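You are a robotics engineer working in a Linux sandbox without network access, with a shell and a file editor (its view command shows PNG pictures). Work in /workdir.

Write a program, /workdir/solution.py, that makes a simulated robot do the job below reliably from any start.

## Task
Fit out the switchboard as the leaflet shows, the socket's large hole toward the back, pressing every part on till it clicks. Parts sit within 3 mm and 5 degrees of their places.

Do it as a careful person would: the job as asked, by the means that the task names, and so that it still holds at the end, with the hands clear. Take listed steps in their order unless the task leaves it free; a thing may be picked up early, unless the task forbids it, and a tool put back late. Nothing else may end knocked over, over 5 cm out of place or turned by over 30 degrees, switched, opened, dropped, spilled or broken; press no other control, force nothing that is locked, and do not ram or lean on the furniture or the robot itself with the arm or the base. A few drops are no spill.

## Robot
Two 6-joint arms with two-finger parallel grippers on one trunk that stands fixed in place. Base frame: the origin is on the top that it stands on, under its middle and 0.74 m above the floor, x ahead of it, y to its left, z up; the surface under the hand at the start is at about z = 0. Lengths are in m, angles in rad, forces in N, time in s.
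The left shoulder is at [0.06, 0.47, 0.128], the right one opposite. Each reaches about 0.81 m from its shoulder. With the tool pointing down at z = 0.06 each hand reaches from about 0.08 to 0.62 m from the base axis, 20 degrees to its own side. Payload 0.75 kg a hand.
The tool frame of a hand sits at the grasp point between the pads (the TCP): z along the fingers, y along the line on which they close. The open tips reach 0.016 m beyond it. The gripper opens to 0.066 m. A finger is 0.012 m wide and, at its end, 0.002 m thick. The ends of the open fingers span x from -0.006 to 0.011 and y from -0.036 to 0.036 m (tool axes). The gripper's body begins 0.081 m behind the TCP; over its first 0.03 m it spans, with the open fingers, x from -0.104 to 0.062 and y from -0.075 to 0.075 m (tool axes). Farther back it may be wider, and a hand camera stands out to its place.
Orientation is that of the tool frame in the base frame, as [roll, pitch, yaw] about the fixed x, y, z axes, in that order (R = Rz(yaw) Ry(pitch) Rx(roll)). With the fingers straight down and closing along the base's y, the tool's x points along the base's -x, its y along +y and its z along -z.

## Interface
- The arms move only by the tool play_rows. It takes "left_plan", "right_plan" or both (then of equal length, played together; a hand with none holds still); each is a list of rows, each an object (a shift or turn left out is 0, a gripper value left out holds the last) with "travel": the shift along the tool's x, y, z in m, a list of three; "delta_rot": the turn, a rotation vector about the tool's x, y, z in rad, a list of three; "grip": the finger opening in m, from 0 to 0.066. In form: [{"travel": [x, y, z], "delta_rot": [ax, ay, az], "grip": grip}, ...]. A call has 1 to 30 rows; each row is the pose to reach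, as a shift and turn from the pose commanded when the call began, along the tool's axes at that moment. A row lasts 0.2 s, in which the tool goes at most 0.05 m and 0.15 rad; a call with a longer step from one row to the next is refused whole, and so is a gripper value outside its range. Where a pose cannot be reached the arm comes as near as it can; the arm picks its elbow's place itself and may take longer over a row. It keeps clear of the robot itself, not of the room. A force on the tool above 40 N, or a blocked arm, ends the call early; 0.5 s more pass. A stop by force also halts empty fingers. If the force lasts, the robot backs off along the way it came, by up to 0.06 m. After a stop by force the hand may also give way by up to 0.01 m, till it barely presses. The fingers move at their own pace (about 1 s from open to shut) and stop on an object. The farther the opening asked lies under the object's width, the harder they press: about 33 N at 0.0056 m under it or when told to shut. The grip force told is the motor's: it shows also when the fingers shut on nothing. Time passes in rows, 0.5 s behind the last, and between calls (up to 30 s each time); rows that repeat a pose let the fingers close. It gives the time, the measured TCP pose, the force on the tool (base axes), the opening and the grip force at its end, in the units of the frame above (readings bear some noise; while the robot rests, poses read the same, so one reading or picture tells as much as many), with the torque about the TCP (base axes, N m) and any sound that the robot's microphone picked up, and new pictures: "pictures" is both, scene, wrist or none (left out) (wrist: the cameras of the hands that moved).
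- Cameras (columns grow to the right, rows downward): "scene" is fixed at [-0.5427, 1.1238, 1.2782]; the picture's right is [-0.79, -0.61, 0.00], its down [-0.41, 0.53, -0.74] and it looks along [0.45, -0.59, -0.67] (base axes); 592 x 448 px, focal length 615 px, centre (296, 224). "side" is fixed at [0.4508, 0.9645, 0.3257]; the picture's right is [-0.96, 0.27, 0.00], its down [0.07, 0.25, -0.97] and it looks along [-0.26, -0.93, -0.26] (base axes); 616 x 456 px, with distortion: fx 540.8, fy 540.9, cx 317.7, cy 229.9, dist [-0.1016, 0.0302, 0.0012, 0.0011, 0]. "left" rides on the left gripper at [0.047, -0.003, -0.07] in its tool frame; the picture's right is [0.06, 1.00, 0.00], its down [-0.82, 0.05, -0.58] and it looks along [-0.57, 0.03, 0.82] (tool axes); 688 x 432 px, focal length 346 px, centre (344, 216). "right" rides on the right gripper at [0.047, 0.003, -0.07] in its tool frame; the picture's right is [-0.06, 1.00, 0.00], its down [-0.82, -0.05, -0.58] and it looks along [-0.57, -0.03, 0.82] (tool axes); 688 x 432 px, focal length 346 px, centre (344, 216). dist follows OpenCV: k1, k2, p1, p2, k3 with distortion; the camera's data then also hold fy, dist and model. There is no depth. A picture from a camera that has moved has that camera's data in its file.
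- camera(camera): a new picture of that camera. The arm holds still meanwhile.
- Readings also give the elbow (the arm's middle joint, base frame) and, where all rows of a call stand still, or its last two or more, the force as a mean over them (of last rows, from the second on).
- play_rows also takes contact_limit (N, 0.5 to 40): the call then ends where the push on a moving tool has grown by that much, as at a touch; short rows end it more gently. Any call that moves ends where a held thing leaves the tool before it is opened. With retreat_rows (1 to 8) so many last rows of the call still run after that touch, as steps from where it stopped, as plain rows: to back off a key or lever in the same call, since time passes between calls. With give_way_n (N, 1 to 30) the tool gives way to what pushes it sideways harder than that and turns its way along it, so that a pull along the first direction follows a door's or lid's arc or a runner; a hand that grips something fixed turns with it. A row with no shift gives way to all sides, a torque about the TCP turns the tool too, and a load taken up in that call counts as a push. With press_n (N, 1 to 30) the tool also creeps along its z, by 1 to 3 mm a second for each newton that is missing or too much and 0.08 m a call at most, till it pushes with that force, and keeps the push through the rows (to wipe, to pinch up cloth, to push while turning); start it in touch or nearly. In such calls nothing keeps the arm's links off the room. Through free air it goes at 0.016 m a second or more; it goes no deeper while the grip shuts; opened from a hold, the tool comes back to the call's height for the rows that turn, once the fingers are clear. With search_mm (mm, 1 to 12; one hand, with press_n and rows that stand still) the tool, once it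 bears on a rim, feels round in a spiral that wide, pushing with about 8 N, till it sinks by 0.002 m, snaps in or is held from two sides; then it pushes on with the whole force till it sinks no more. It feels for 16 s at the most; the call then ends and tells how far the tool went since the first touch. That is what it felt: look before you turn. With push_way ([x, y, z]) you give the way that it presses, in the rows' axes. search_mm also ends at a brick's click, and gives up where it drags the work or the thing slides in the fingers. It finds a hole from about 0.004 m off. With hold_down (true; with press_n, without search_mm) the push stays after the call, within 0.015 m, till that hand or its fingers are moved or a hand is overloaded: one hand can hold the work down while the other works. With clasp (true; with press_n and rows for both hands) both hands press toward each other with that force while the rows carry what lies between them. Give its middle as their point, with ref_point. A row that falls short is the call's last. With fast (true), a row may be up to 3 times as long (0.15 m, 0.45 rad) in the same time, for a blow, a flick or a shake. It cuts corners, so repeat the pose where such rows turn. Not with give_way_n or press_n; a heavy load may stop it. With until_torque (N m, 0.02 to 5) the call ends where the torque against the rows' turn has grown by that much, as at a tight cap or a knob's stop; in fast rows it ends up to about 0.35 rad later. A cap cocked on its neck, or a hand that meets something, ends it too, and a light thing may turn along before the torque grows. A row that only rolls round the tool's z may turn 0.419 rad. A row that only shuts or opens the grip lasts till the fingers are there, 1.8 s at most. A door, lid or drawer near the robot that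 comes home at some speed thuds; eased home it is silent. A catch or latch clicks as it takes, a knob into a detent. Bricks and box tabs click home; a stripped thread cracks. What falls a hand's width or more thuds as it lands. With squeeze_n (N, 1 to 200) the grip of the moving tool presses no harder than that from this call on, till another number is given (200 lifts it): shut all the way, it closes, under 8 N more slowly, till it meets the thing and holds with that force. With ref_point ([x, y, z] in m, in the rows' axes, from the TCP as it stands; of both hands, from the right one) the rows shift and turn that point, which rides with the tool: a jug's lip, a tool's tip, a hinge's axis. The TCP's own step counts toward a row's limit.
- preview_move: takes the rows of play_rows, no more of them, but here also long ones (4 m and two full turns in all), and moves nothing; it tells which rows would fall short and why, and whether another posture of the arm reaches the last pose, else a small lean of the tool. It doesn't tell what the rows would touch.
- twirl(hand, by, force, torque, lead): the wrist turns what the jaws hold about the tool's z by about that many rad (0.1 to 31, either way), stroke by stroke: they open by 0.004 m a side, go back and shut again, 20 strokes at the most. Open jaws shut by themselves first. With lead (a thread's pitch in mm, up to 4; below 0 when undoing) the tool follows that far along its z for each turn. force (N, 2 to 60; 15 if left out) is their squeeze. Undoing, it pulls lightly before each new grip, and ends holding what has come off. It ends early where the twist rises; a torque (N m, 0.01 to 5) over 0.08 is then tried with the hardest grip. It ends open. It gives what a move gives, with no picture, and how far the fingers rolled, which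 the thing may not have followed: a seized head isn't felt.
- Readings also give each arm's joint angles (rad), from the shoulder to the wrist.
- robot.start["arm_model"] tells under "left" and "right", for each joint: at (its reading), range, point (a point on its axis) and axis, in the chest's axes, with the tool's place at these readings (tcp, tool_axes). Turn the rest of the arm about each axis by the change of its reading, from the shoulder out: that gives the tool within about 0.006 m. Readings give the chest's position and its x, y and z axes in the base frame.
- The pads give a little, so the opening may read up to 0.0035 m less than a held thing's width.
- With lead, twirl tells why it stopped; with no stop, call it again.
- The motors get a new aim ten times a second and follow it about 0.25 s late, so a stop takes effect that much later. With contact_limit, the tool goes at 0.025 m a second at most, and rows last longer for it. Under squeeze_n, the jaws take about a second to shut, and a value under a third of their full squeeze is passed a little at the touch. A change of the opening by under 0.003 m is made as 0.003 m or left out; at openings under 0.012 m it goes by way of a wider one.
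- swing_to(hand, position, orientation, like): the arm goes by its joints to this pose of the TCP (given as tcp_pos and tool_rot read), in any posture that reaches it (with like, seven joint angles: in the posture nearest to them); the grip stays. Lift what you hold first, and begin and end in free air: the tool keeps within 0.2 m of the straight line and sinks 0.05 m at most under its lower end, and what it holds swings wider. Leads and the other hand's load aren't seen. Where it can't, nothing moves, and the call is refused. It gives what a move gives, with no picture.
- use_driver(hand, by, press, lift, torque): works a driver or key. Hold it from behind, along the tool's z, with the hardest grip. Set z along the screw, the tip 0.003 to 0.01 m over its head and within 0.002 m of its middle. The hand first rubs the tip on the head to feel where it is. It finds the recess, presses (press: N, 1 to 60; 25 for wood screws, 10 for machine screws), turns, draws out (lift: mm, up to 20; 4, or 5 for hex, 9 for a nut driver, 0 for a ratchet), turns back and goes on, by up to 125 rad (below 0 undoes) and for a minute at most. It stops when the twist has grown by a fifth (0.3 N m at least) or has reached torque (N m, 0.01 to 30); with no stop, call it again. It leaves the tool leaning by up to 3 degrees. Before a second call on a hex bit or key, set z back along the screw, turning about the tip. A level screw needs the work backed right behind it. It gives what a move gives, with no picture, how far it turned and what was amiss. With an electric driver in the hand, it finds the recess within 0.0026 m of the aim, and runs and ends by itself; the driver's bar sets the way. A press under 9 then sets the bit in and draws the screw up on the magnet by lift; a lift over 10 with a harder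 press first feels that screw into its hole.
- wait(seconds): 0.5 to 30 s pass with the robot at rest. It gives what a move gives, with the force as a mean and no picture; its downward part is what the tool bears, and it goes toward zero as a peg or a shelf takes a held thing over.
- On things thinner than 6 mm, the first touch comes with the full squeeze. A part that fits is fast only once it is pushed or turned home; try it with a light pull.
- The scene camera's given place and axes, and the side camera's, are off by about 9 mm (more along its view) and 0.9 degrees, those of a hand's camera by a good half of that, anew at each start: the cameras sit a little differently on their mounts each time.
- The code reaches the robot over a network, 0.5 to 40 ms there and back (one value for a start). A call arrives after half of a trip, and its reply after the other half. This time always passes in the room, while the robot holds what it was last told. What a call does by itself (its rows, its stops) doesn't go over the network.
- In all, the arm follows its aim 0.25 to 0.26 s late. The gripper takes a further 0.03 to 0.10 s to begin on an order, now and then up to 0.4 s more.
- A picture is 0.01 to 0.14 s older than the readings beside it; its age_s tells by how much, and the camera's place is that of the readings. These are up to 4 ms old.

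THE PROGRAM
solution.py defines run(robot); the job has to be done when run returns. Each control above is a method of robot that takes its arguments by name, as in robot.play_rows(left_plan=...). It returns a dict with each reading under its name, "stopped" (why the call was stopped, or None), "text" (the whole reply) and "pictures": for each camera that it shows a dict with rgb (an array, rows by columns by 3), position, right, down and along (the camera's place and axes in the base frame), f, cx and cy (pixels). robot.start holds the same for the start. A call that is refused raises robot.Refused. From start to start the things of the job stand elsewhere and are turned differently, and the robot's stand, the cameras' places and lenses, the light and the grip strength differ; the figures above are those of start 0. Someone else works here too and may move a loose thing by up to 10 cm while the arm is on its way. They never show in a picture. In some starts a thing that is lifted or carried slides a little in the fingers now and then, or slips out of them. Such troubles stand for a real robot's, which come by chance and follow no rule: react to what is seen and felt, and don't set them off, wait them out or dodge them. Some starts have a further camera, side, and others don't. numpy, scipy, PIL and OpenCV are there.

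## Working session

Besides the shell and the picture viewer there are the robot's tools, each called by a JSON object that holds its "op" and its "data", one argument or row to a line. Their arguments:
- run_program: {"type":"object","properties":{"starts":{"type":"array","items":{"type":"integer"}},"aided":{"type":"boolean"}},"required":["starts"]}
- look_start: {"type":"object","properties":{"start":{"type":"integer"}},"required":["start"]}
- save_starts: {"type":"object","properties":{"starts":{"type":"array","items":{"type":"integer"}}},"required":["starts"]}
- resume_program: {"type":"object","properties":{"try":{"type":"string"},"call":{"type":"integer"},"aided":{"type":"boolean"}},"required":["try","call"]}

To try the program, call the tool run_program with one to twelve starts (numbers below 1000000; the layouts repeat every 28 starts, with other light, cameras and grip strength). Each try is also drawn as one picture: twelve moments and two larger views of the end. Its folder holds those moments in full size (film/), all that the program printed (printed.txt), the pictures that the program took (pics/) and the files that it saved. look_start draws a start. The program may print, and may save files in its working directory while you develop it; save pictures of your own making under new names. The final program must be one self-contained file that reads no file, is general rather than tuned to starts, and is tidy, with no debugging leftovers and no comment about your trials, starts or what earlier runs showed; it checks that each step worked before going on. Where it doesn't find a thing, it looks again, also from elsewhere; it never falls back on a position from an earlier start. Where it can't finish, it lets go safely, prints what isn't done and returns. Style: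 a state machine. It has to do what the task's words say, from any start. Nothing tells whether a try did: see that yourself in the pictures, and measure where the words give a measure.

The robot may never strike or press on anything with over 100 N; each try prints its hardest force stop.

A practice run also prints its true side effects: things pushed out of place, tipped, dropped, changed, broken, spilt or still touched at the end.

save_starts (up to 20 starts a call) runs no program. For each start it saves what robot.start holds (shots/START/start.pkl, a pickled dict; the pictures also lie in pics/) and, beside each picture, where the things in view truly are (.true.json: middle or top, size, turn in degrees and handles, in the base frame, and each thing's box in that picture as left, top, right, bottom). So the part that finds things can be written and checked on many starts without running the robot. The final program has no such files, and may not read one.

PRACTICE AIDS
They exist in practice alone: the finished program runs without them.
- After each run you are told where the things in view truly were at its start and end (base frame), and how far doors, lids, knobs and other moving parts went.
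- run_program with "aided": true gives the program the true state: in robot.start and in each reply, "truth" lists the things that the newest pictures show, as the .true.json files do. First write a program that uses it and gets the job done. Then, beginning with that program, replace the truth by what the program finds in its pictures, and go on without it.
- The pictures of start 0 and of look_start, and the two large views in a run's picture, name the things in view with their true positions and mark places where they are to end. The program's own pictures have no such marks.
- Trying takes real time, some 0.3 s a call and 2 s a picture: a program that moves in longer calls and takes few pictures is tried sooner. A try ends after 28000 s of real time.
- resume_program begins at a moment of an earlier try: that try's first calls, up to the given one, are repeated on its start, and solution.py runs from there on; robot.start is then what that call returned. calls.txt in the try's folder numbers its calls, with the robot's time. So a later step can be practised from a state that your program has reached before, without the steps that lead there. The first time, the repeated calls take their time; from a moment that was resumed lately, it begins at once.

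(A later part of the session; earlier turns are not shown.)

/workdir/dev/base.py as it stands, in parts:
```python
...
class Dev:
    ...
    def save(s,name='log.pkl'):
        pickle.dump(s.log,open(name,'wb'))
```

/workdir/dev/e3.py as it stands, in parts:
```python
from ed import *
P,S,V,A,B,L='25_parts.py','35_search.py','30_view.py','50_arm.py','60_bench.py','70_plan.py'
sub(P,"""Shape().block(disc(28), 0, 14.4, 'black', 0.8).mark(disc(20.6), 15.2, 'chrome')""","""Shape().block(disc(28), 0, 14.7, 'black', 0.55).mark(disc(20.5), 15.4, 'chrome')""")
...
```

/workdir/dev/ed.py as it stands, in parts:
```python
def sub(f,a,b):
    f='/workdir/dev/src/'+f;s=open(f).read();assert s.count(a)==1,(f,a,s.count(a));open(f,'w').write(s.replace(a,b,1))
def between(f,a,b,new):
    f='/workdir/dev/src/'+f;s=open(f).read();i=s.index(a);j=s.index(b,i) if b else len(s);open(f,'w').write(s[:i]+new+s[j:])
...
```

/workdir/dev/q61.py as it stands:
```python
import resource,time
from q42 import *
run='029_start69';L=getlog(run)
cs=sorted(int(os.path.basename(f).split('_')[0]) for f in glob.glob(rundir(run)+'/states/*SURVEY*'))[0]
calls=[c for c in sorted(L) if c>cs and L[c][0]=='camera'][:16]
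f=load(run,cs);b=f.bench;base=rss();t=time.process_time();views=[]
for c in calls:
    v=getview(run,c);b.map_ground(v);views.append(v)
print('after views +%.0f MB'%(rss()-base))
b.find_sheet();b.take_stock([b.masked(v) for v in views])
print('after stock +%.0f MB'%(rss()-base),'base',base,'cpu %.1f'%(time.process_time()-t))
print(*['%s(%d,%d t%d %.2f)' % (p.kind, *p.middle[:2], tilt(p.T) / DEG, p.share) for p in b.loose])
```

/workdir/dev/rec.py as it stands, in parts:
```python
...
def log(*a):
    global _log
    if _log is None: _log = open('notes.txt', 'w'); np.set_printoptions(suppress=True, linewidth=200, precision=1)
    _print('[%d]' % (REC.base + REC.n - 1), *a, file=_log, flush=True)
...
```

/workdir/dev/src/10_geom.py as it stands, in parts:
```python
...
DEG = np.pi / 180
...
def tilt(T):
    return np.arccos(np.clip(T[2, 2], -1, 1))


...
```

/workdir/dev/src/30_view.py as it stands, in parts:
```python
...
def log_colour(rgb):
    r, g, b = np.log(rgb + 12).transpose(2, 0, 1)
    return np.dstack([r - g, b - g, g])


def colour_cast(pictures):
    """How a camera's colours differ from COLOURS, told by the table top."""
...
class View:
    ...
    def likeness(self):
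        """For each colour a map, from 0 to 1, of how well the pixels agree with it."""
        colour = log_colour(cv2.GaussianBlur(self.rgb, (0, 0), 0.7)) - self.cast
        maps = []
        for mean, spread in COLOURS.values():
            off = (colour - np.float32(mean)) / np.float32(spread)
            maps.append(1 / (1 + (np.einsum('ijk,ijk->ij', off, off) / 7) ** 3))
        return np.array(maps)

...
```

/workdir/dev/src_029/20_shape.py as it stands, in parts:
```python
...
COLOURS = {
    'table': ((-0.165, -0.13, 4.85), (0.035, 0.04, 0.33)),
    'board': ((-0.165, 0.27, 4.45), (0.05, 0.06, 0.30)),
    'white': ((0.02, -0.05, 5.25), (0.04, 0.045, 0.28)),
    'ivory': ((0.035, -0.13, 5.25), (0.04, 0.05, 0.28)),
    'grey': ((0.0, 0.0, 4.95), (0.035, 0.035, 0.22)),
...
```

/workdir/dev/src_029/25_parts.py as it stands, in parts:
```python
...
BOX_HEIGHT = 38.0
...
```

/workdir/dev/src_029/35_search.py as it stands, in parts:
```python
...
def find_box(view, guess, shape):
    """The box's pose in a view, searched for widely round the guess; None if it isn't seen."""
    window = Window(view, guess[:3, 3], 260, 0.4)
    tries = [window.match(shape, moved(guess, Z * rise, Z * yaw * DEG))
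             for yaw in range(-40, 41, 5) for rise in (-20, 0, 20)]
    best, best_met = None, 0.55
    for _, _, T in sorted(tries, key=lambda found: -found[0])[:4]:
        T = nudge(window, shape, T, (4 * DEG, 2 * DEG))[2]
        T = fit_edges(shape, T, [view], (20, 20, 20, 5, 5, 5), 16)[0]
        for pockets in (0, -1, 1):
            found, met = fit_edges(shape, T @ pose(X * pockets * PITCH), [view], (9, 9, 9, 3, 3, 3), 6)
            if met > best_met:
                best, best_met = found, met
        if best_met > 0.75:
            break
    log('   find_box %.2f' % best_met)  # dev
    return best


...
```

```bash
cd /workdir/dev; python3 - <<'E'
import cv2,numpy as np
ims=[]
for s in (1020,200,201,202,203,204,205,206):
    for h in('left','right'):
        i=cv2.resize(cv2.imread(f'/workdir/shots/{s}/pics/000_{h}.png'),(344,216));cv2.putText(i,f'{s}{h[0]}',(5,15),0,.5,(0,255,255));ims.append(i)
cv2.imwrite('/tmp/a.png',np.vstack([np.hstack(ims[k:k+4]) for k in range(0,16,4)]))
E
```

```text
(no output)
```

View /tmp/a.png

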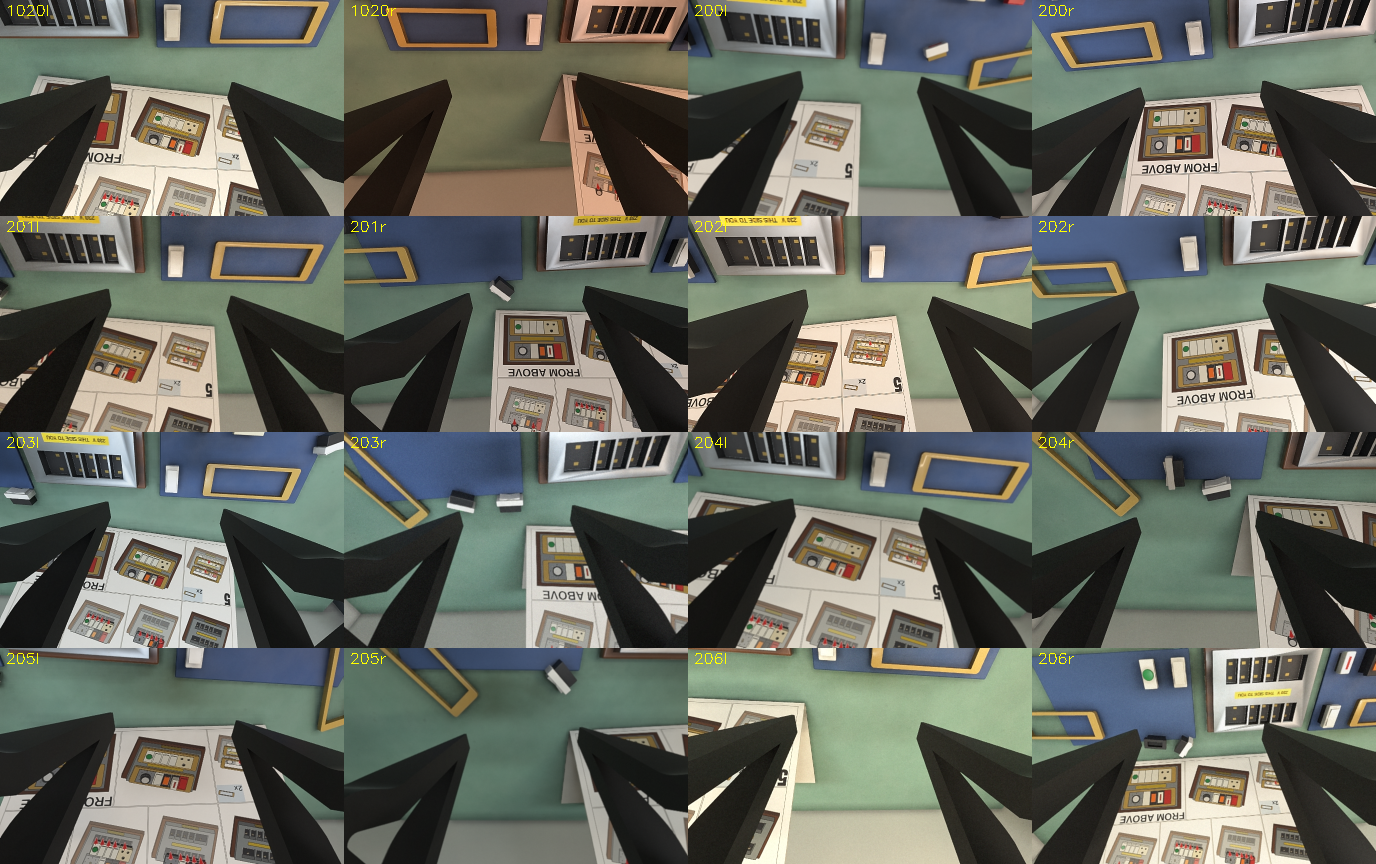

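```bash
cd /workdir/dev; cat > q63.py <<'E'
from data import *
def cast2(pictures):
    pixels = np.vstack([log_colour(cv2.blur(p['rgb'].astype(np.float32), (3, 3)))[::4, ::4].reshape(-1, 3) for p in pictures]) - COLOURS['table'][0]
    found = max((np.array([w, -0.7 * w, 0]) for w in np.arange(-0.4, 0.41, 0.05)), key=lambda c: (abs(pixels - c) < (0.07, 0.07, 0.7)).all(1).sum())
    for width in (0.12, 0.08, 0.05):
        near = (abs(pixels - found) < (width, width, 0.5)).all(1)
        if near.sum() > 100: found = np.median(pixels[near], axis=0)
    return found-(0,0,.15)
R=[]
for d in sorted(glob.glob('/workdir/shots/*'),key=lambda d:int(d.split('/')[-1])):
    for h in ('left','right'):
        rgb=cv2.imread(f'{d}/pics/000_{h}.png')[:,:,::-1].copy();P=[dict(rgb=rgb)];c=cast2(P);o=colour_cast(P)
        L=log_colour(cv2.blur(rgb.astype(np.float32),(5,5)))-COLOURS['table'][0]-c-(0,0,.15)
        m=cv2.erode((abs(L)<(.09,.09,.6)).all(2).astype(np.uint8),np.ones((9,9)))>0
        g=rgb[:,:,1].astype(np.float32);noise=1.48*np.median(abs(g-cv2.blur(g,(5,5)))[m])
        gr=lambda s:np.percentile(np.hypot(*np.gradient(cv2.GaussianBlur(g,(0,0),s))),99.5)
        yy,xx=np.nonzero(m);A=np.c_[np.ones(len(xx)),(xx-344)/344,(yy-216)/344];co=np.linalg.lstsq(A,L[m][:,:2],rcond=None)[0]
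        R.append((int(d.split('/')[-1]),h=='right',*c,np.abs(c-o).max(),noise,gr(.5)/gr(2.5),(rgb.max(2)>=254).mean(),L[m][:,0].std(),L[m][:,1].std(),co[1,0]))
R=np.array(R);np.set_printoptions(suppress=True,precision=3,linewidth=200);np.save('/tmp/cams.npy',R)
names='r b light oldmiss noise sharp sat sdr sdb slope'.split()
for k,n in enumerate(names):
    o=np.argsort(R[:,k+2]);f=lambda I:' '.join('%d%s:%.2f'%(R[i,0],'lr'[int(R[i,1])],R[i,k+2]) for i in I)
    print(n,'med %.2f'%np.median(R[:,k+2]),'| low',f(o[:4]),'| high',f(o[-5:]))
d='/workdir/runs/031_start1020/pics/'
for k in (0,13,15,46,56):
    rgb=cv2.imread(d+'%03d_right.png'%k)[:,:,::-1].copy();c=cast2([dict(rgb=rgb)])
    L=log_colour(cv2.blur(rgb.astype(np.float32),(5,5)))-COLOURS['table'][0];m=cv2.erode((abs(L-c)<(.15,.12,.8)).all(2).astype(np.uint8),np.ones((9,9)))>0
    print(k,c,[np.median(L[:,x:x+115][m[:,x:x+115]][:,0]).round(2) if m[:,x:x+115].sum()>50 else None for x in range(0,688,115)])
E
python3 q63.py 2>&1 | sed 's/np.float64//g'
```

```text
r med -0.01 | low 249r:-0.14 289r:-0.11 2l:-0.11 245r:-0.11 | high 291r:0.06 254l:0.07 234l:0.07 202l:0.08 1020r:0.19
b med -0.00 | low 1020r:-0.13 277l:-0.13 256l:-0.09 260l:-0.08 | high 28r:0.07 220r:0.07 3r:0.08 287r:0.10 249r:0.10
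light med -0.00 | low 261r:-0.35 236r:-0.29 277r:-0.27 1020r:-0.23 | high 279l:0.26 226l:0.26 206l:0.26 244l:0.28 221l:0.30
oldmiss med 0.00 | low 7l:0.00 295r:0.00 293l:0.00 286l:0.00 | high 260l:0.00 263r:0.00 249r:0.00 12l:0.00 1020r:0.19
noise med 1.18 | low 200l:0.65 205r:0.65 20l:0.71 228l:0.71 | high 285r:2.37 213l:2.37 262l:2.43 269r:2.43 247r:2.49
sharp med 2.88 | low 205r:1.99 200l:2.12 290l:2.12 231r:2.15 | high 254r:3.69 270r:3.69 255r:3.75 25r:3.79 219r:3.80
sat med 0.00 | low 0r:0.00 1r:0.00 20l:0.00 19r:0.00 | high 225r:0.10 244l:0.12 283l:0.13 279l:0.15 211l:0.16
sdr med 0.02 | low 244l:0.01 272l:0.01 295r:0.01 239r:0.01 | high 245l:0.02 18r:0.02 19l:0.02 1020l:0.03 255l:0.03
sdb med 0.01 | low 283r:0.01 3r:0.01 270l:0.01 27l:0.01 | high 233l:0.02 239l:0.02 213l:0.02 255l:0.02 213r:0.03
slope med 0.02 | low 267r:-0.02 15r:-0.01 211r:-0.01 239r:-0.01 | high 276l:0.04 28l:0.04 245l:0.04 224l:0.04 255l:0.04
0 [ 0.193 -0.134 -0.232] [(0.19), (0.19), (0.19), (0.19), (0.2), (0.23)]
13 [ 0.201 -0.141 -0.115] [(0.19), (0.2), (0.2), (0.2), (0.21), (0.22)]
15 [ 0.229 -0.133 -0.041] [(0.2), (0.19), (0.21), (0.23), (0.24), (0.24)]
46 [ 0.22  -0.137 -0.023] [(0.21), (0.21), (0.23), (0.23), (0.21), (0.22)]
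56 [ 0.228 -0.144 -0.154] [(0.24), (0.24), (0.23), (0.22), (0.21), (0.21)]
```

```bash
cd /workdir/dev; python3 - <<'E'
from ed import *
between('30_view.py','def colour_cast(pictures):','class View:','''def colour_cast(pictures):
    """How a camera's colours differ from COLOURS, told by the table top. It is sought from cold to warm."""
    pixels = np.vstack([log_colour(cv2.blur(p['rgb'].astype(np.float32), (3, 3)))[::4, ::4].reshape(-1, 3)
                        for p in pictures]) - COLOURS['table'][0]
    casts = np.outer(np.arange(-0.4, 0.41, 0.05), (1, -0.7, 0))
    found = max(casts, key=lambda cast: (abs(pixels - cast) < (0.07, 0.07, 0.7)).all(1).sum())
    for width in (0.12, 0.08, 0.05):
        near = (abs(pixels - found) < (width, width, 0.5)).all(1)
        if near.sum() > 100:
            found = np.median(pixels[near], axis=0)
    return (found - (0, 0, 0.15)).astype(np.float32)


''')
E
sed -n 1,30p src/30_view.py; cat > q64.py <<'E'
from data import *
np.set_printoptions(suppress=True,precision=2)
d='/workdir/runs/031_start1020/pics/'
rd=lambda f:cv2.imread(f)[:,:,::-1].astype(np.float32)
c=colour_cast([dict(rgb=rd(d+'%03d_right.png'%k)) for k in (13,15)]);print(c)
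spots={'finger':(13,(60,300)),'black base':(15,(170,112)),'white sw':(13,(566,35)),'white sw2':(15,(290,215)),'gold':(13,(380,76)),'board':(15,(250,180)),'steel':(43,(310,95)),'pocket':(43,(380,80)),'ivory':(43,(612,75)),'red':(43,(680,70)),'orange':(43,(560,70)),'yellow':(43,(255,128)),'green':(15,(262,92))}
for n,(k,(x,y)) in spots.items():
    rgb=cv2.blur(rd(d+'%03d_right.png'%k),(3,3))[y:y+1,x:x+1]
    a=(log_colour(rgb)-c)[0,0];b=(log_colour(rgb*np.exp(-1.1*np.array([c[0],0,c[1]])))-c*(0,0,1))[0,0]
    print(n,rgb[0,0].round(),a,b)
E
python3 q64.py
```

```text
# ---------------------------------------------------------------- seeing

def log_colour(rgb):
    r, g, b = np.log(rgb + 12).transpose(2, 0, 1)
    return np.dstack([r - g, b - g, g])


def colour_cast(pictures):
    """How a camera's colours differ from COLOURS, told by the table top. It is sought from cold to warm."""
    pixels = np.vstack([log_colour(cv2.blur(p['rgb'].astype(np.float32), (3, 3)))[::4, ::4].reshape(-1, 3)
                        for p in pictures]) - COLOURS['table'][0]
    casts = np.outer(np.arange(-0.4, 0.41, 0.05), (1, -0.7, 0))
    found = max(casts, key=lambda cast: (abs(pixels - cast) < (0.07, 0.07, 0.7)).all(1).sum())
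    for width in (0.12, 0.08, 0.05):
        near = (abs(pixels - found) < (width, width, 0.5)).all(1)
        if near.sum() > 100:
            found = np.median(pixels[near], axis=0)
    return (found - (0, 0, 0.15)).astype(np.float32)


class View:
    """One picture of a hand camera, and where that camera was."""

    def __init__(self, picture, camera, cast):
        self.rgb = picture['rgb'].astype(np.float32)
        self.focal = picture['f']
        self.centre = np.array([picture['cx'], picture['cy']]) - 0.5
        self.camera, self.cast = camera, cast
        self.blind = np.zeros(self.rgb.shape[:2], np.uint8)
        self.screens = []   # shapes, with their poses, that may hide what is looked for
[ 0.21 -0.14 -0.09]
finger [35. 25. 19.] [ 0.03 -0.06  3.71] [ 0.07 -0.1   3.71]
black base [35. 26. 21.] [ 0.02 -0.01  3.72] [ 0.06 -0.05  3.72]
white sw [255. 221. 191.] [-0.07 -0.    5.54] [-0.08  0.    5.54]
white sw2 [255. 204. 170.] [ 0.   -0.03  5.47] [-0.01 -0.03  5.47]
gold [231. 154.  83.] [ 0.17 -0.42  5.2 ] [ 0.17 -0.42  5.2 ]
board [79. 76. 89.] [-0.17  0.27  4.57] [-0.16  0.27  4.57]
steel [107.  88.  79.] [-0.03  0.04  4.7 ] [-0.03  0.03  4.7 ]
pocket [84. 64. 53.] [ 0.03 -0.02  4.42] [ 0.04 -0.03  4.42]
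ivory [255. 218. 170.] [-0.06 -0.1   5.53] [-0.07 -0.09  5.53]
red [22. 13. 11.] [0.13 0.08 3.29] [0.19 0.02 3.29]
orange [255. 141.  66.] [ 0.35 -0.54  5.12] [ 0.34 -0.55  5.12]
yellow [183. 116.  23.] [ 0.21 -1.16  4.95] [ 0.2  -1.2   4.95]
green [ 82. 123.  68.] [-0.57 -0.39  5.  ] [-0.56 -0.39  5.  ]
```

```bash
cd /workdir/dev; python3 - <<'E'
from ed import *
sub('30_view.py','''        colour = log_colour(cv2.GaussianBlur(self.rgb, (0, 0), 0.7)) - self.cast
''','''        colour = log_colour(cv2.GaussianBlur(self.rgb, (0, 0), 0.7))
        headroom = math.log(255 + 12) - colour[..., 2:]   # a cast cannot push red or blue beyond full
        colour -= np.minimum(self.cast, headroom + np.float32((0, 0, np.inf)))
''')
sub('35_search.py','''            if met > best_met:
                best, best_met = found, met
''','''            if met > best_met and tilt(found) < 20 * DEG and abs(found[2, 3] - BOX_HEIGHT) < 50:
                best, best_met = found, met
''')
sub('35_search.py','''"""The box's pose in a view, searched for widely round the guess; None if it isn't seen."""''','''"""The box's pose in a view, searched for widely round the guess; None if it isn't seen standing on the table."""''')
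E
python3 q61.py; python3 build.py dev; python3 lint.py
```

```text
after views +181 MB
after stock +211 MB base 165.8671875 cpu 29.2
frame(372,-399 t4 0.63) frame(353,241 t1 0.56) socket(252,209 t0 0.66) regulator(269,-439 t5 0.88) switch(253,-192 t0 0.74) switch(220,295 t84 0.78) switch(348,108 t11 0.59) switch(347,-189 t11 0.55) base(250,-291 t4 0.69) bell(252,-240 t0 0.77) main(314,364 t72 0.62) neon(253,153 t4 0.59) knob(136,-329 t7 0.73) carrier(254,95 t4 0.54)
```

{"op": "run_program", "data": {
  "starts": [1020,1018,249,277,261,221,211,205,200,279],
  "aided": true
}}

```text
start 1020: the program ran to its end; ended at 1068 s after 620 calls; force stops 0; side effects: none; picture: runs/037_start1020/film.png
truly, at the start (base frame, m): switchboard box middle [0.293, -0.093, 0.019], turned -90.0 degrees; red main switch middle [0.253, 0.231, 0.02], turned -90.0 degrees; black fuse base middle [0.286, -0.339, 0.019], turned -171.0 degrees; orange neon indicator middle [0.253, 0.103, 0.02], turned -90.0 degrees; white switch module middle [0.208, -0.346, 0.015], turned -148.0 degrees; grey fan regulator middle [0.198, -0.424, 0.021], turned -32.0 degrees; three pin socket module middle [0.253, 0.167, 0.019], turned -90.0 degrees; white switch module middle [0.253, 0.283, 0.02], turned -90.0 degrees; white switch module middle [0.348, 0.055, 0.02], turned -90.0 degrees; white switch module middle [0.348, -0.241, 0.02], turned -90.0 degrees; green bell push middle [0.253, -0.288, 0.021], turned -90.0 degrees; china fuse carrier middle [0.253, 0.053, 0.017], turned -90.0 degrees; black regulator knob middle [0.298, -0.497, 0.011], turned 4.0 degrees; gold cover frame middle [0.35, 0.197, 0.011], turned -90.0 degrees; gold cover frame middle [0.35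, -0.383, 0.011], turned -90.0 degrees; switchboard leaflet middle [0.56, 0.023, 0.133], turned -98.0 degrees
truly, at the end (base frame, m): switchboard box middle [0.293, -0.093, 0.019], turned -90.0 degrees; red main switch middle [0.331, -0.037, 0.037], turned 90.0 degrees; black fuse base middle [0.331, -0.059, 0.036], turned -90.0 degrees; orange neon indicator middle [0.331, -0.082, 0.037], turned -90.0 degrees; white switch module middle [0.255, -0.127, 0.038], turned -90.0 degrees; grey fan regulator middle [0.331, -0.138, 0.041], turned 90.0 degrees; three pin socket module middle [0.255, -0.048, 0.036], turned -90.0 degrees; white switch module middle [0.255, -0.082, 0.037], turned 90.0 degrees; white switch module middle [0.255, -0.104, 0.038], turned 90.0 degrees; white switch module middle [0.331, -0.104, 0.037], turned -90.0 degrees; green bell push middle [0.255, -0.149, 0.039], turned -90.0 degrees; china fuse carrier middle [0.332, -0.059, 0.052], turned -90.0 degrees; black regulator knob middle [0.331, -0.138, 0.056], turned 110.0 degrees; gold cover frame middle [0.255, -0.093, 0.043], turned 90.0 degrees; gold cover frame middle [0.331, -0.093, 0.043], turned -90.0 degrees; right module board middle [0.303, -0.353, 0.003], turned -90.0 degrees
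step 6: the socket is not where it was seen
the switchboard is fitted out

start 1018: the program ran to its end; ended at 1455 s after 813 calls; force stops 0; side effects: none; picture: runs/037_start1018/film.png
truly, at the start (base frame, m): switchboard box middle [0.293, 0.007, 0.019], turned -90.0 degrees; red main switch middle [0.23, 0.331, 0.017], turned -59.0 degrees; black fuse base middle [0.384, -0.203, 0.019], turned 171.0 degrees; orange neon indicator middle [0.253, 0.203, 0.02], turned -90.0 degrees; white switch module middle [0.253, -0.137, 0.02], turned -90.0 degrees; grey fan regulator middle [0.191, -0.411, 0.018], turned -135.0 degrees; three pin socket module middle [0.253, 0.267, 0.019], turned -90.0 degrees; white switch module middle [0.282, 0.391, 0.017], turned -86.0 degrees; white switch module middle [0.348, 0.155, 0.02], turned -90.0 degrees; white switch module middle [0.401, -0.146, 0.015], turned -34.0 degrees; green bell push middle [0.253, -0.188, 0.021], turned -90.0 degrees; china fuse carrier middle [0.253, 0.153, 0.017], turned -90.0 degrees; black regulator knob middle [0.133, -0.302, 0.008], turned 34.0 degrees; gold cover frame middle [0.35, 0.297, 0.011], turned -90.0 degrees; gold cover frame middle [0.338, -0.389, 0.01], turned -92.0 degrees; switchboard leaflet middle [0.536, -0.097, 0.133], turned -90.0 degrees
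truly, at the end (base frame, m): switchboard box middle [0.293, 0.007, 0.019], turned -90.0 degrees; red main switch middle [0.331, 0.063, 0.037], turned 90.0 degrees; black fuse base middle [0.331, 0.041, 0.036], turned -90.0 degrees; orange neon indicator middle [0.331, 0.018, 0.037], turned 90.0 degrees; white switch module middle [0.331, -0.004, 0.037], turned 90.0 degrees; grey fan regulator middle [0.331, -0.038, 0.041], turned 90.0 degrees; three pin socket module middle [0.255, 0.052, 0.036], turned -90.0 degrees; white switch module middle [0.255, 0.018, 0.037], turned 90.0 degrees; white switch module middle [0.255, -0.004, 0.037], turned -90.0 degrees; white switch module middle [0.255, -0.027, 0.037], turned 90.0 degrees; green bell push middle [0.255, -0.049, 0.039], turned -90.0 degrees; china fuse carrier middle [0.331, 0.041, 0.051], turned -90.0 degrees; black regulator knob middle [0.331, -0.038, 0.056], turned -127.0 degrees; gold cover frame middle [0.255, 0.007, 0.043], turned -90.0 degrees; gold cover frame middle [0.331, 0.007, 0.043], turned 90.0 degrees; left module board middle [0.303, 0.267, 0.003], turned -90.0 degrees
step 1: the views of the box do not agree
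step 9: the switch is not where it was seen
step 9: the switch is not where it was seen
step 9: the switch is not where it was seen
step 9: the switch is not where it was seen
the switchboard is fitted out

start 249: the program ran to its end; ended at 1236 s after 751 calls; force stops 0; side effects: none; picture: runs/037_start249/film.png
truly, at the start (base frame, m): switchboard box middle [0.293, 0.007, 0.019], turned -90.0 degrees; red main switch middle [0.253, 0.331, 0.02], turned -90.0 degrees; black fuse base middle [0.253, -0.239, 0.019], turned -90.0 degrees; orange neon indicator middle [0.253, 0.203, 0.02], turned -90.0 degrees; white switch module middle [0.367, -0.277, 0.017], turned -111.0 degrees; grey fan regulator middle [0.108, -0.263, 0.018], turned -46.0 degrees; three pin socket module middle [0.253, 0.267, 0.019], turned -90.0 degrees; white switch module middle [0.231, 0.413, 0.015], turned 57.0 degrees; white switch module middle [0.348, 0.155, 0.02], turned -90.0 degrees; white switch module middle [0.395, -0.152, 0.015], turned 8.0 degrees; green bell push middle [0.253, -0.188, 0.021], turned -90.0 degrees; china fuse carrier middle [0.253, 0.153, 0.017], turned -90.0 degrees; black regulator knob middle [0.18, -0.337, 0.008], turned -121.0 degrees; gold cover frame middle [0.378, 0.387, 0.01], turned -132.0 degrees; gold cover frame middle [0.331, -0.394, 0.01], turned -81.0 degrees; switchboard leaflet middle [0.544, -0.064, 0.133], turned -84.0 degrees
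truly, at the end (base frame, m): switchboard box middle [0.293, 0.007, 0.019], turned -90.0 degrees; red main switch middle [0.331, 0.063, 0.037], turned -90.0 degrees; black fuse base middle [0.331, 0.041, 0.036], turned 90.0 degrees; orange neon indicator middle [0.331, 0.018, 0.037], turned 90.0 degrees; white switch module middle [0.255, -0.027, 0.037], turned 90.0 degrees; grey fan regulator middle [0.331, -0.038, 0.041], turned 90.0 degrees; three pin socket module middle [0.255, 0.052, 0.036], turned -90.0 degrees; white switch module middle [0.255, 0.018, 0.037], turned 90.0 degrees; white switch module middle [0.255, -0.004, 0.037], turned -90.0 degrees; white switch module middle [0.331, -0.004, 0.037], turned -90.0 degrees; green bell push middle [0.255, -0.049, 0.038], turned -90.0 degrees; china fuse carrier middle [0.331, 0.041, 0.051], turned -90.0 degrees; black regulator knob middle [0.331, -0.038, 0.056], turned 31.0 degrees; gold cover frame middle [0.255, 0.007, 0.043], turned 90.0 degrees; gold cover frame middle [0.331, 0.007, 0.043], turned 90.0 degrees; left module board middle [0.303, 0.267, 0.003], turned -90.0 degrees
step 4: the switch does not enter
the switchboard is fitted out

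start 277: the program ran to its end; ended at 1087 s after 660 calls; force stops 0; side effects: none; picture: runs/037_start277/film.png
truly, at the start (base frame, m): switchboard box middle [0.293, 0.007, 0.019], turned -90.0 degrees; red main switch middle [0.253, 0.331, 0.02], turned -90.0 degrees; black fuse base middle [0.253, -0.239, 0.019], turned -90.0 degrees; orange neon indicator middle [0.253, 0.203, 0.02], turned -90.0 degrees; white switch module middle [0.367, -0.277, 0.017], turned -111.0 degrees; grey fan regulator middle [0.107, -0.263, 0.018], turned -46.0 degrees; three pin socket module middle [0.253, 0.267, 0.019], turned -90.0 degrees; white switch module middle [0.231, 0.413, 0.015], turned 57.0 degrees; white switch module middle [0.348, 0.155, 0.02], turned -90.0 degrees; white switch module middle [0.395, -0.152, 0.015], turned 8.0 degrees; green bell push middle [0.253, -0.188, 0.021], turned -90.0 degrees; china fuse carrier middle [0.253, 0.153, 0.017], turned -90.0 degrees; black regulator knob middle [0.179, -0.337, 0.008], turned -121.0 degrees; gold cover frame middle [0.378, 0.387, 0.01], turned -132.0 degrees; gold cover frame middle [0.331, -0.394, 0.01], turned -81.0 degrees; right module board middle [0.303, -0.253, 0.003], turned -90.0 degrees
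truly, at the end (base frame, m): switchboard box middle [0.293, 0.007, 0.019], turned -90.0 degrees; red main switch middle [0.331, 0.063, 0.037], turned -90.0 degrees; black fuse base middle [0.331, 0.041, 0.036], turned 90.0 degrees; orange neon indicator middle [0.331, 0.018, 0.037], turned 90.0 degrees; white switch module middle [0.255, -0.027, 0.038], turned 90.0 degrees; grey fan regulator middle [0.331, -0.038, 0.041], turned 90.0 degrees; three pin socket module middle [0.255, 0.052, 0.036], turned -90.0 degrees; white switch module middle [0.255, 0.018, 0.037], turned -90.0 degrees; white switch module middle [0.255, -0.004, 0.037], turned -90.0 degrees; white switch module middle [0.331, -0.004, 0.038], turned -90.0 degrees; green bell push middle [0.255, -0.049, 0.038], turned -90.0 degrees; china fuse carrier middle [0.331, 0.041, 0.051], turned 90.0 degrees; black regulator knob middle [0.331, -0.038, 0.056], turned 26.0 degrees; gold cover frame middle [0.255, 0.007, 0.043], turned 90.0 degrees; gold cover frame middle [0.331, 0.007, 0.043], turned 90.0 degrees; left module board middle [0.303, 0.267, 0.003], turned -90.0 degrees
the switchboard is fitted out

start 261: the program ran to its end; ended at 1534 s after 898 calls; force stops 0; side effects: none; picture: runs/037_start261/film.png
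truly, at the start (base frame, m): switchboard box middle [0.245, -0.001, 0.019], turned -91.0 degrees; red main switch middle [0.21, 0.323, 0.02], turned -91.0 degrees; black fuse base middle [0.201, -0.247, 0.019], turned -91.0 degrees; orange neon indicator middle [0.208, 0.195, 0.02], turned -91.0 degrees; white switch module middle [0.203, -0.145, 0.02], turned -91.0 degrees; grey fan regulator middle [0.152, -0.313, 0.021], turned 174.0 degrees; three pin socket module middle [0.209, 0.259, 0.019], turned -91.0 degrees; white switch module middle [0.211, 0.375, 0.02], turned -91.0 degrees; white switch module middle [0.302, 0.146, 0.02], turned -91.0 degrees; white switch module middle [0.345, -0.158, 0.015], turned 24.0 degrees; green bell push middle [0.202, -0.196, 0.021], turned -91.0 degrees; china fuse carrier middle [0.207, 0.145, 0.017], turned -91.0 degrees; black regulator knob middle [0.156, -0.382, 0.011], turned 1.0 degrees; gold cover frame middle [0.337, 0.395, 0.009], turned -158.0 degrees; gold cover frame middle [0.327, -0.361, 0.011], turned -139.0 degrees; switchboard leaflet middle [0.522, 0.088, 0.133], turned -87.0 degrees
truly, at the end (base frame, m): switchboard box middle [0.245, -0.001, 0.019], turned -91.0 degrees; red main switch middle [0.284, 0.054, 0.037], turned -91.0 degrees; black fuse base middle [0.284, 0.032, 0.036], turned -91.0 degrees; orange neon indicator middle [0.283, 0.009, 0.037], turned -91.0 degrees; white switch module middle [0.207, -0.034, 0.038], turned -91.0 degrees; grey fan regulator middle [0.282, -0.047, 0.041], turned 89.0 degrees; three pin socket module middle [0.208, 0.044, 0.036], turned -91.0 degrees; white switch module middle [0.207, 0.011, 0.037], turned -91.0 degrees; white switch module middle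 [0.207, -0.012, 0.037], turned -91.0 degrees; white switch module middle [0.283, -0.013, 0.037], turned -91.0 degrees; green bell push middle [0.206, -0.057, 0.038], turned -91.0 degrees; china fuse carrier middle [0.284, 0.032, 0.051], turned -91.0 degrees; black regulator knob middle [0.282, -0.047, 0.056], turned -143.0 degrees; gold cover frame middle [0.283, -0.002, 0.043], turned 89.0 degrees; gold cover frame middle [0.338, -0.08, 0.023], turned -94.0 degrees; left module board middle [0.259, 0.259, 0.003], turned -91.0 degrees
step 4: the switch is not where it was seen
step 13: the right arm was stopped
step 13: the frame does not enter
step 14: no frame is in sight
step 14: no grip on the frame leads to its place
step 14: no grip on the frame leads to its place
step 14: no grip on the frame leads to its place
step 14: no grip on the frame leads to its place
step 14: no frame is in sight
step 14: no grip on the frame leads to its place
step 14: no grip on the frame leads to its place
step 14: no grip on the frame leads to its place
step 14: no grip on the frame leads to its place
step 14: no frame is in sight
step 14: no grip on the frame leads to its place
step 14: no grip on the frame leads to its place
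step 14: no grip on the frame leads to its place
step 14: no grip on the frame leads to its place
step 14: no frame is in sight
not done: frame

start 221: the program ran to its end; ended at 1182 s after 708 calls; force stops 0; side effects: none; picture: runs/037_start221/film.png
truly, at the start (base frame, m): switchboard box middle [0.293, 0.007, 0.019], turned -90.0 degrees; red main switch middle [0.253, 0.331, 0.02], turned -90.0 degrees; black fuse base middle [0.253, -0.239, 0.019], turned -90.0 degrees; orange neon indicator middle [0.253, 0.203, 0.02], turned -90.0 degrees; white switch module middle [0.367, -0.277, 0.017], turned -111.0 degrees; grey fan regulator middle [0.107, -0.263, 0.018], turned -46.0 degrees; three pin socket module middle [0.253, 0.267, 0.019], turned -90.0 degrees; white switch module middle [0.231, 0.413, 0.015], turned 57.0 degrees; white switch module middle [0.348, 0.155, 0.02], turned -90.0 degrees; white switch module middle [0.395, -0.152, 0.015], turned 8.0 degrees; green bell push middle [0.253, -0.188, 0.021], turned -90.0 degrees; china fuse carrier middle [0.253, 0.153, 0.017], turned -90.0 degrees; black regulator knob middle [0.179, -0.337, 0.008], turned -121.0 degrees; gold cover frame middle [0.378, 0.387, 0.01], turned -132.0 degrees; gold cover frame middle [0.331, -0.394, 0.01], turned -81.0 degrees; left module board middle [0.303, 0.267, 0.003], turned -90.0 degrees
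truly, at the end (base frame, m): switchboard box middle [0.293, 0.007, 0.019], turned -90.0 degrees; red main switch middle [0.331, 0.063, 0.037], turned -90.0 degrees; black fuse base middle [0.331, 0.041, 0.036], turned 90.0 degrees; orange neon indicator middle [0.331, 0.018, 0.037], turned 90.0 degrees; white switch module middle [0.255, -0.027, 0.037], turned 90.0 degrees; grey fan regulator middle [0.331, -0.038, 0.041], turned 90.0 degrees; three pin socket module middle [0.255, 0.052, 0.036], turned -90.0 degrees; white switch module middle [0.255, 0.018, 0.037], turned 90.0 degrees; white switch module middle [0.255, -0.004, 0.037], turned -90.0 degrees; white switch module middle [0.331, -0.004, 0.037], turned 90.0 degrees; green bell push middle [0.255, -0.049, 0.038], turned -90.0 degrees; china fuse carrier middle [0.331, 0.041, 0.052], turned 90.0 degrees; black regulator knob middle [0.331, -0.038, 0.056], turned 32.0 degrees; gold cover frame middle [0.255, 0.007, 0.043], turned 90.0 degrees; gold cover frame middle [0.331, 0.007, 0.043], turned 90.0 degrees; left module board middle [0.303, 0.267, 0.003], turned -90.0 degrees
step 12: the carrier is not where it was seen
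the switchboard is fitted out

start 211: the program ran to its end; ended at 1156 s after 678 calls; force stops 0; side effects: none; picture: runs/037_start211/film.png
truly, at the start (base frame, m): switchboard box middle [0.243, 0.007, 0.019], turned -90.0 degrees; red main switch middle [0.175, 0.334, 0.017], turned 19.0 degrees; black fuse base middle [0.203, -0.239, 0.019], turned -90.0 degrees; orange neon indicator middle [0.203, 0.203, 0.02], turned -90.0 degrees; white switch module middle [0.203, -0.137, 0.02], turned -90.0 degrees; grey fan regulator middle [0.174, -0.384, 0.024], turned 73.0 degrees; three pin socket module middle [0.203, 0.267, 0.019], turned -90.0 degrees; white switch module middle [0.222, 0.417, 0.013], turned 71.0 degrees; white switch module middle [0.298, 0.155, 0.02], turned -90.0 degrees; white switch module middle [0.298, -0.141, 0.02], turned -90.0 degrees; green bell push middle [0.279, -0.307, 0.017], turned -24.0 degrees; china fuse carrier middle [0.203, 0.153, 0.017], turned -90.0 degrees; black regulator knob middle [0.113, -0.271, 0.008], turned 157.0 degrees; gold cover frame middle [0.314, 0.414, 0.009], turned 98.0 degrees; gold cover frame middle [0.309, -0.402, 0.008], turned 7.0 degrees; switchboard leaflet middle [0.492, 0.073, 0.133], turned -92.0 degrees
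truly, at the end (base frame, m): switchboard box middle [0.243, 0.007, 0.019], turned -90.0 degrees; red main switch middle [0.281, 0.063, 0.037], turned 90.0 degrees; black fuse base middle [0.281, 0.041, 0.036], turned 90.0 degrees; orange neon indicator middle [0.281, 0.018, 0.038], turned -90.0 degrees; white switch module middle [0.205, -0.027, 0.037], turned -90.0 degrees; grey fan regulator middle [0.281, -0.038, 0.041], turned -90.0 degrees; three pin socket module middle [0.205, 0.052, 0.036], turned -90.0 degrees; white switch module middle [0.205, 0.018, 0.037], turned 90.0 degrees; white switch module middle [0.205, -0.004, 0.037], turned -90.0 degrees; white switch module middle [0.281, -0.004, 0.037], turned -90.0 degrees; green bell push middle [0.205, -0.049, 0.038], turned 90.0 degrees; china fuse carrier middle [0.281, 0.041, 0.051], turned -90.0 degrees; black regulator knob middle [0.281, -0.038, 0.056], turned -7.0 degrees; gold cover frame middle [0.205, 0.007, 0.043], turned 90.0 degrees; gold cover frame middle [0.281, 0.007, 0.043], turned 90.0 degrees; left module board middle [0.253, 0.267, 0.003], turned -90.0 degrees
the switchboard is fitted out

start 205: the program ran to its end; ended at 1300 s after 755 calls; force stops 0; side effects: none; picture: runs/037_start205/film.png
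truly, at the start (base frame, m): switchboard box middle [0.245, -0.001, 0.019], turned -91.0 degrees; red main switch middle [0.21, 0.323, 0.02], turned -91.0 degrees; black fuse base middle [0.201, -0.247, 0.019], turned -91.0 degrees; orange neon indicator middle [0.208, 0.195, 0.02], turned -91.0 degrees; white switch module middle [0.203, -0.145, 0.02], turned -91.0 degrees; grey fan regulator middle [0.152, -0.313, 0.021], turned 174.0 degrees; three pin socket module middle [0.209, 0.259, 0.019], turned -91.0 degrees; white switch module middle [0.211, 0.375, 0.02], turned -91.0 degrees; white switch module middle [0.302, 0.146, 0.02], turned -91.0 degrees; white switch module middle [0.345, -0.158, 0.015], turned 24.0 degrees; green bell push middle [0.202, -0.196, 0.021], turned -91.0 degrees; china fuse carrier middle [0.207, 0.145, 0.017], turned -91.0 degrees; black regulator knob middle [0.156, -0.382, 0.011], turned 1.0 degrees; gold cover frame middle [0.337, 0.395, 0.009], turned -158.0 degrees; gold cover frame middle [0.327, -0.361, 0.011], turned -139.0 degrees; switchboard leaflet middle [0.522, 0.088, 0.133], turned -87.0 degrees
truly, at the end (base frame, m): switchboard box middle [0.245, -0.001, 0.019], turned -91.0 degrees; red main switch middle [0.284, 0.054, 0.037], turned -91.0 degrees; black fuse base middle [0.284, 0.032, 0.036], turned -91.0 degrees; orange neon indicator middle [0.283, 0.009, 0.037], turned -91.0 degrees; white switch module middle [0.283, -0.013, 0.037], turned -91.0 degrees; grey fan regulator middle [0.282, -0.047, 0.041], turned 89.0 degrees; three pin socket module middle [0.208, 0.044, 0.036], turned -91.0 degrees; white switch module middle [0.207, 0.011, 0.037], turned -91.0 degrees; white switch module middle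 [0.207, -0.012, 0.037], turned -91.0 degrees; white switch module middle [0.207, -0.034, 0.037], turned -91.0 degrees; green bell push middle [0.206, -0.057, 0.038], turned -91.0 degrees; china fuse carrier middle [0.284, 0.032, 0.051], turned -91.0 degrees; black regulator knob middle [0.282, -0.047, 0.056], turned -119.0 degrees; gold cover frame middle [0.207, -0.001, 0.043], turned 89.0 degrees; gold cover frame middle [0.283, -0.002, 0.043], turned -91.0 degrees; left module board middle [0.259, 0.259, 0.003], turned -91.0 degrees
step 2: the base is not where it was seen
step 2: the base is not where it was seen
step 9: the socket is not where it was seen
step 9: no switch is in sight
step 9: the right arm was stopped
the switchboard is fitted out

start 200: the program ran to its end; ended at 1035 s after 612 calls; force stops 0; side effects: none; picture: runs/037_start200/film.png
truly, at the start (base frame, m): switchboard box middle [0.293, 0.007, 0.019], turned -90.0 degrees; red main switch middle [0.253, 0.331, 0.02], turned -90.0 degrees; black fuse base middle [0.253, -0.239, 0.019], turned -90.0 degrees; orange neon indicator middle [0.253, 0.203, 0.02], turned -90.0 degrees; white switch module middle [0.253, -0.137, 0.02], turned -90.0 degrees; grey fan regulator middle [0.251, -0.325, 0.024], turned -123.0 degrees; three pin socket module middle [0.253, 0.267, 0.019], turned -90.0 degrees; white switch module middle [0.24, 0.378, 0.017], turned -167.0 degrees; white switch module middle [0.348, 0.155, 0.02], turned -90.0 degrees; white switch module middle [0.348, -0.141, 0.02], turned -90.0 degrees; green bell push middle [0.253, -0.188, 0.021], turned -90.0 degrees; china fuse carrier middle [0.348, 0.252, 0.014], turned 25.0 degrees; black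 regulator knob middle [0.115, -0.36, 0.008], turned 172.0 degrees; gold cover frame middle [0.363, 0.407, 0.009], turned 105.0 degrees; gold cover frame middle [0.35, -0.283, 0.011], turned -90.0 degrees; right module board middle [0.303, -0.253, 0.003], turned -90.0 degrees
truly, at the end (base frame, m): switchboard box middle [0.293, 0.007, 0.019], turned -90.0 degrees; red main switch middle [0.331, 0.063, 0.037], turned -90.0 degrees; black fuse base middle [0.331, 0.041, 0.036], turned 90.0 degrees; orange neon indicator middle [0.331, 0.018, 0.037], turned 90.0 degrees; white switch module middle [0.255, -0.027, 0.037], turned -90.0 degrees; grey fan regulator middle [0.331, -0.038, 0.041], turned 90.0 degrees; three pin socket module middle [0.255, 0.052, 0.036], turned -90.0 degrees; white switch module middle [0.255, 0.018, 0.037], turned 90.0 degrees; white switch module middle [0.255, -0.004, 0.037], turned -90.0 degrees; white switch module middle [0.331, -0.004, 0.037], turned -90.0 degrees; green bell push middle [0.255, -0.049, 0.038], turned -90.0 degrees; china fuse carrier middle [0.331, 0.041, 0.051], turned 90.0 degrees; black regulator knob middle [0.331, -0.038, 0.056], turned -66.0 degrees; gold cover frame middle [0.255, 0.007, 0.043], turned 90.0 degrees; gold cover frame middle [0.331, 0.007, 0.043], turned 90.0 degrees; left module board middle [0.301, 0.271, 0.003], turned -90.0 degrees
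step 3: the neon is not where it was seen
the switchboard is fitted out

start 279: the program ran to its end; ended at 1008 s after 621 calls; force stops 0; side effects: none; picture: runs/037_start279/film.png
truly, at the start (base frame, m): switchboard box middle [0.293, 0.007, 0.019], turned -90.0 degrees; red main switch middle [0.253, 0.331, 0.02], turned -90.0 degrees; black fuse base middle [0.38, -0.247, 0.019], turned -10.0 degrees; orange neon indicator middle [0.253, 0.203, 0.02], turned -90.0 degrees; white switch module middle [0.253, -0.137, 0.02], turned -90.0 degrees; grey fan regulator middle [0.154, -0.308, 0.018], turned -37.0 degrees; three pin socket module middle [0.253, 0.267, 0.019], turned -90.0 degrees; white switch module middle [0.241, 0.417, 0.014], turned 90.0 degrees; white switch module middle [0.348, 0.155, 0.02], turned -90.0 degrees; white switch module middle [0.348, -0.141, 0.02], turned -90.0 degrees; green bell push middle [0.253, -0.188, 0.021], turned -90.0 degrees; china fuse carrier middle [0.253, 0.153, 0.017], turned -90.0 degrees; black regulator knob middle [0.168, -0.392, 0.008], turned 109.0 degrees; gold cover frame middle [0.35, 0.297, 0.011], turned -90.0 degrees; gold cover frame middle [0.371, -0.345, 0.011], turned 1.0 degrees; right module board middle [0.303, -0.253, 0.003], turned -90.0 degrees
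truly, at the end (base frame, m): switchboard box middle [0.293, 0.007, 0.019], turned -90.0 degrees; red main switch middle [0.331, 0.063, 0.037], turned -90.0 degrees; black fuse base middle [0.331, 0.041, 0.036], turned -90.0 degrees; orange neon indicator middle [0.331, 0.018, 0.038], turned 90.0 degrees; white switch module middle [0.331, -0.004, 0.037], turned 90.0 degrees; grey fan regulator middle [0.331, -0.038, 0.041], turned 90.0 degrees; three pin socket module middle [0.255, 0.052, 0.036], turned -90.0 degrees; white switch module middle [0.255, 0.018, 0.037], turned 90.0 degrees; white switch module middle [0.255, -0.004, 0.037], turned -90.0 degrees; white switch module middle [0.255, -0.027, 0.037], turned 90.0 degrees; green bell push middle [0.255, -0.049, 0.038], turned -90.0 degrees; china fuse carrier middle [0.331, 0.041, 0.051], turned -90.0 degrees; black regulator knob middle [0.331, -0.038, 0.056], turned -96.0 degrees; gold cover frame middle [0.255, 0.007, 0.043], turned -90.0 degrees; gold cover frame middle [0.331, 0.007, 0.043], turned -90.0 degrees; left module board middle [0.303, 0.267, 0.003], turned -90.0 degrees
the switchboard is fitted out
```

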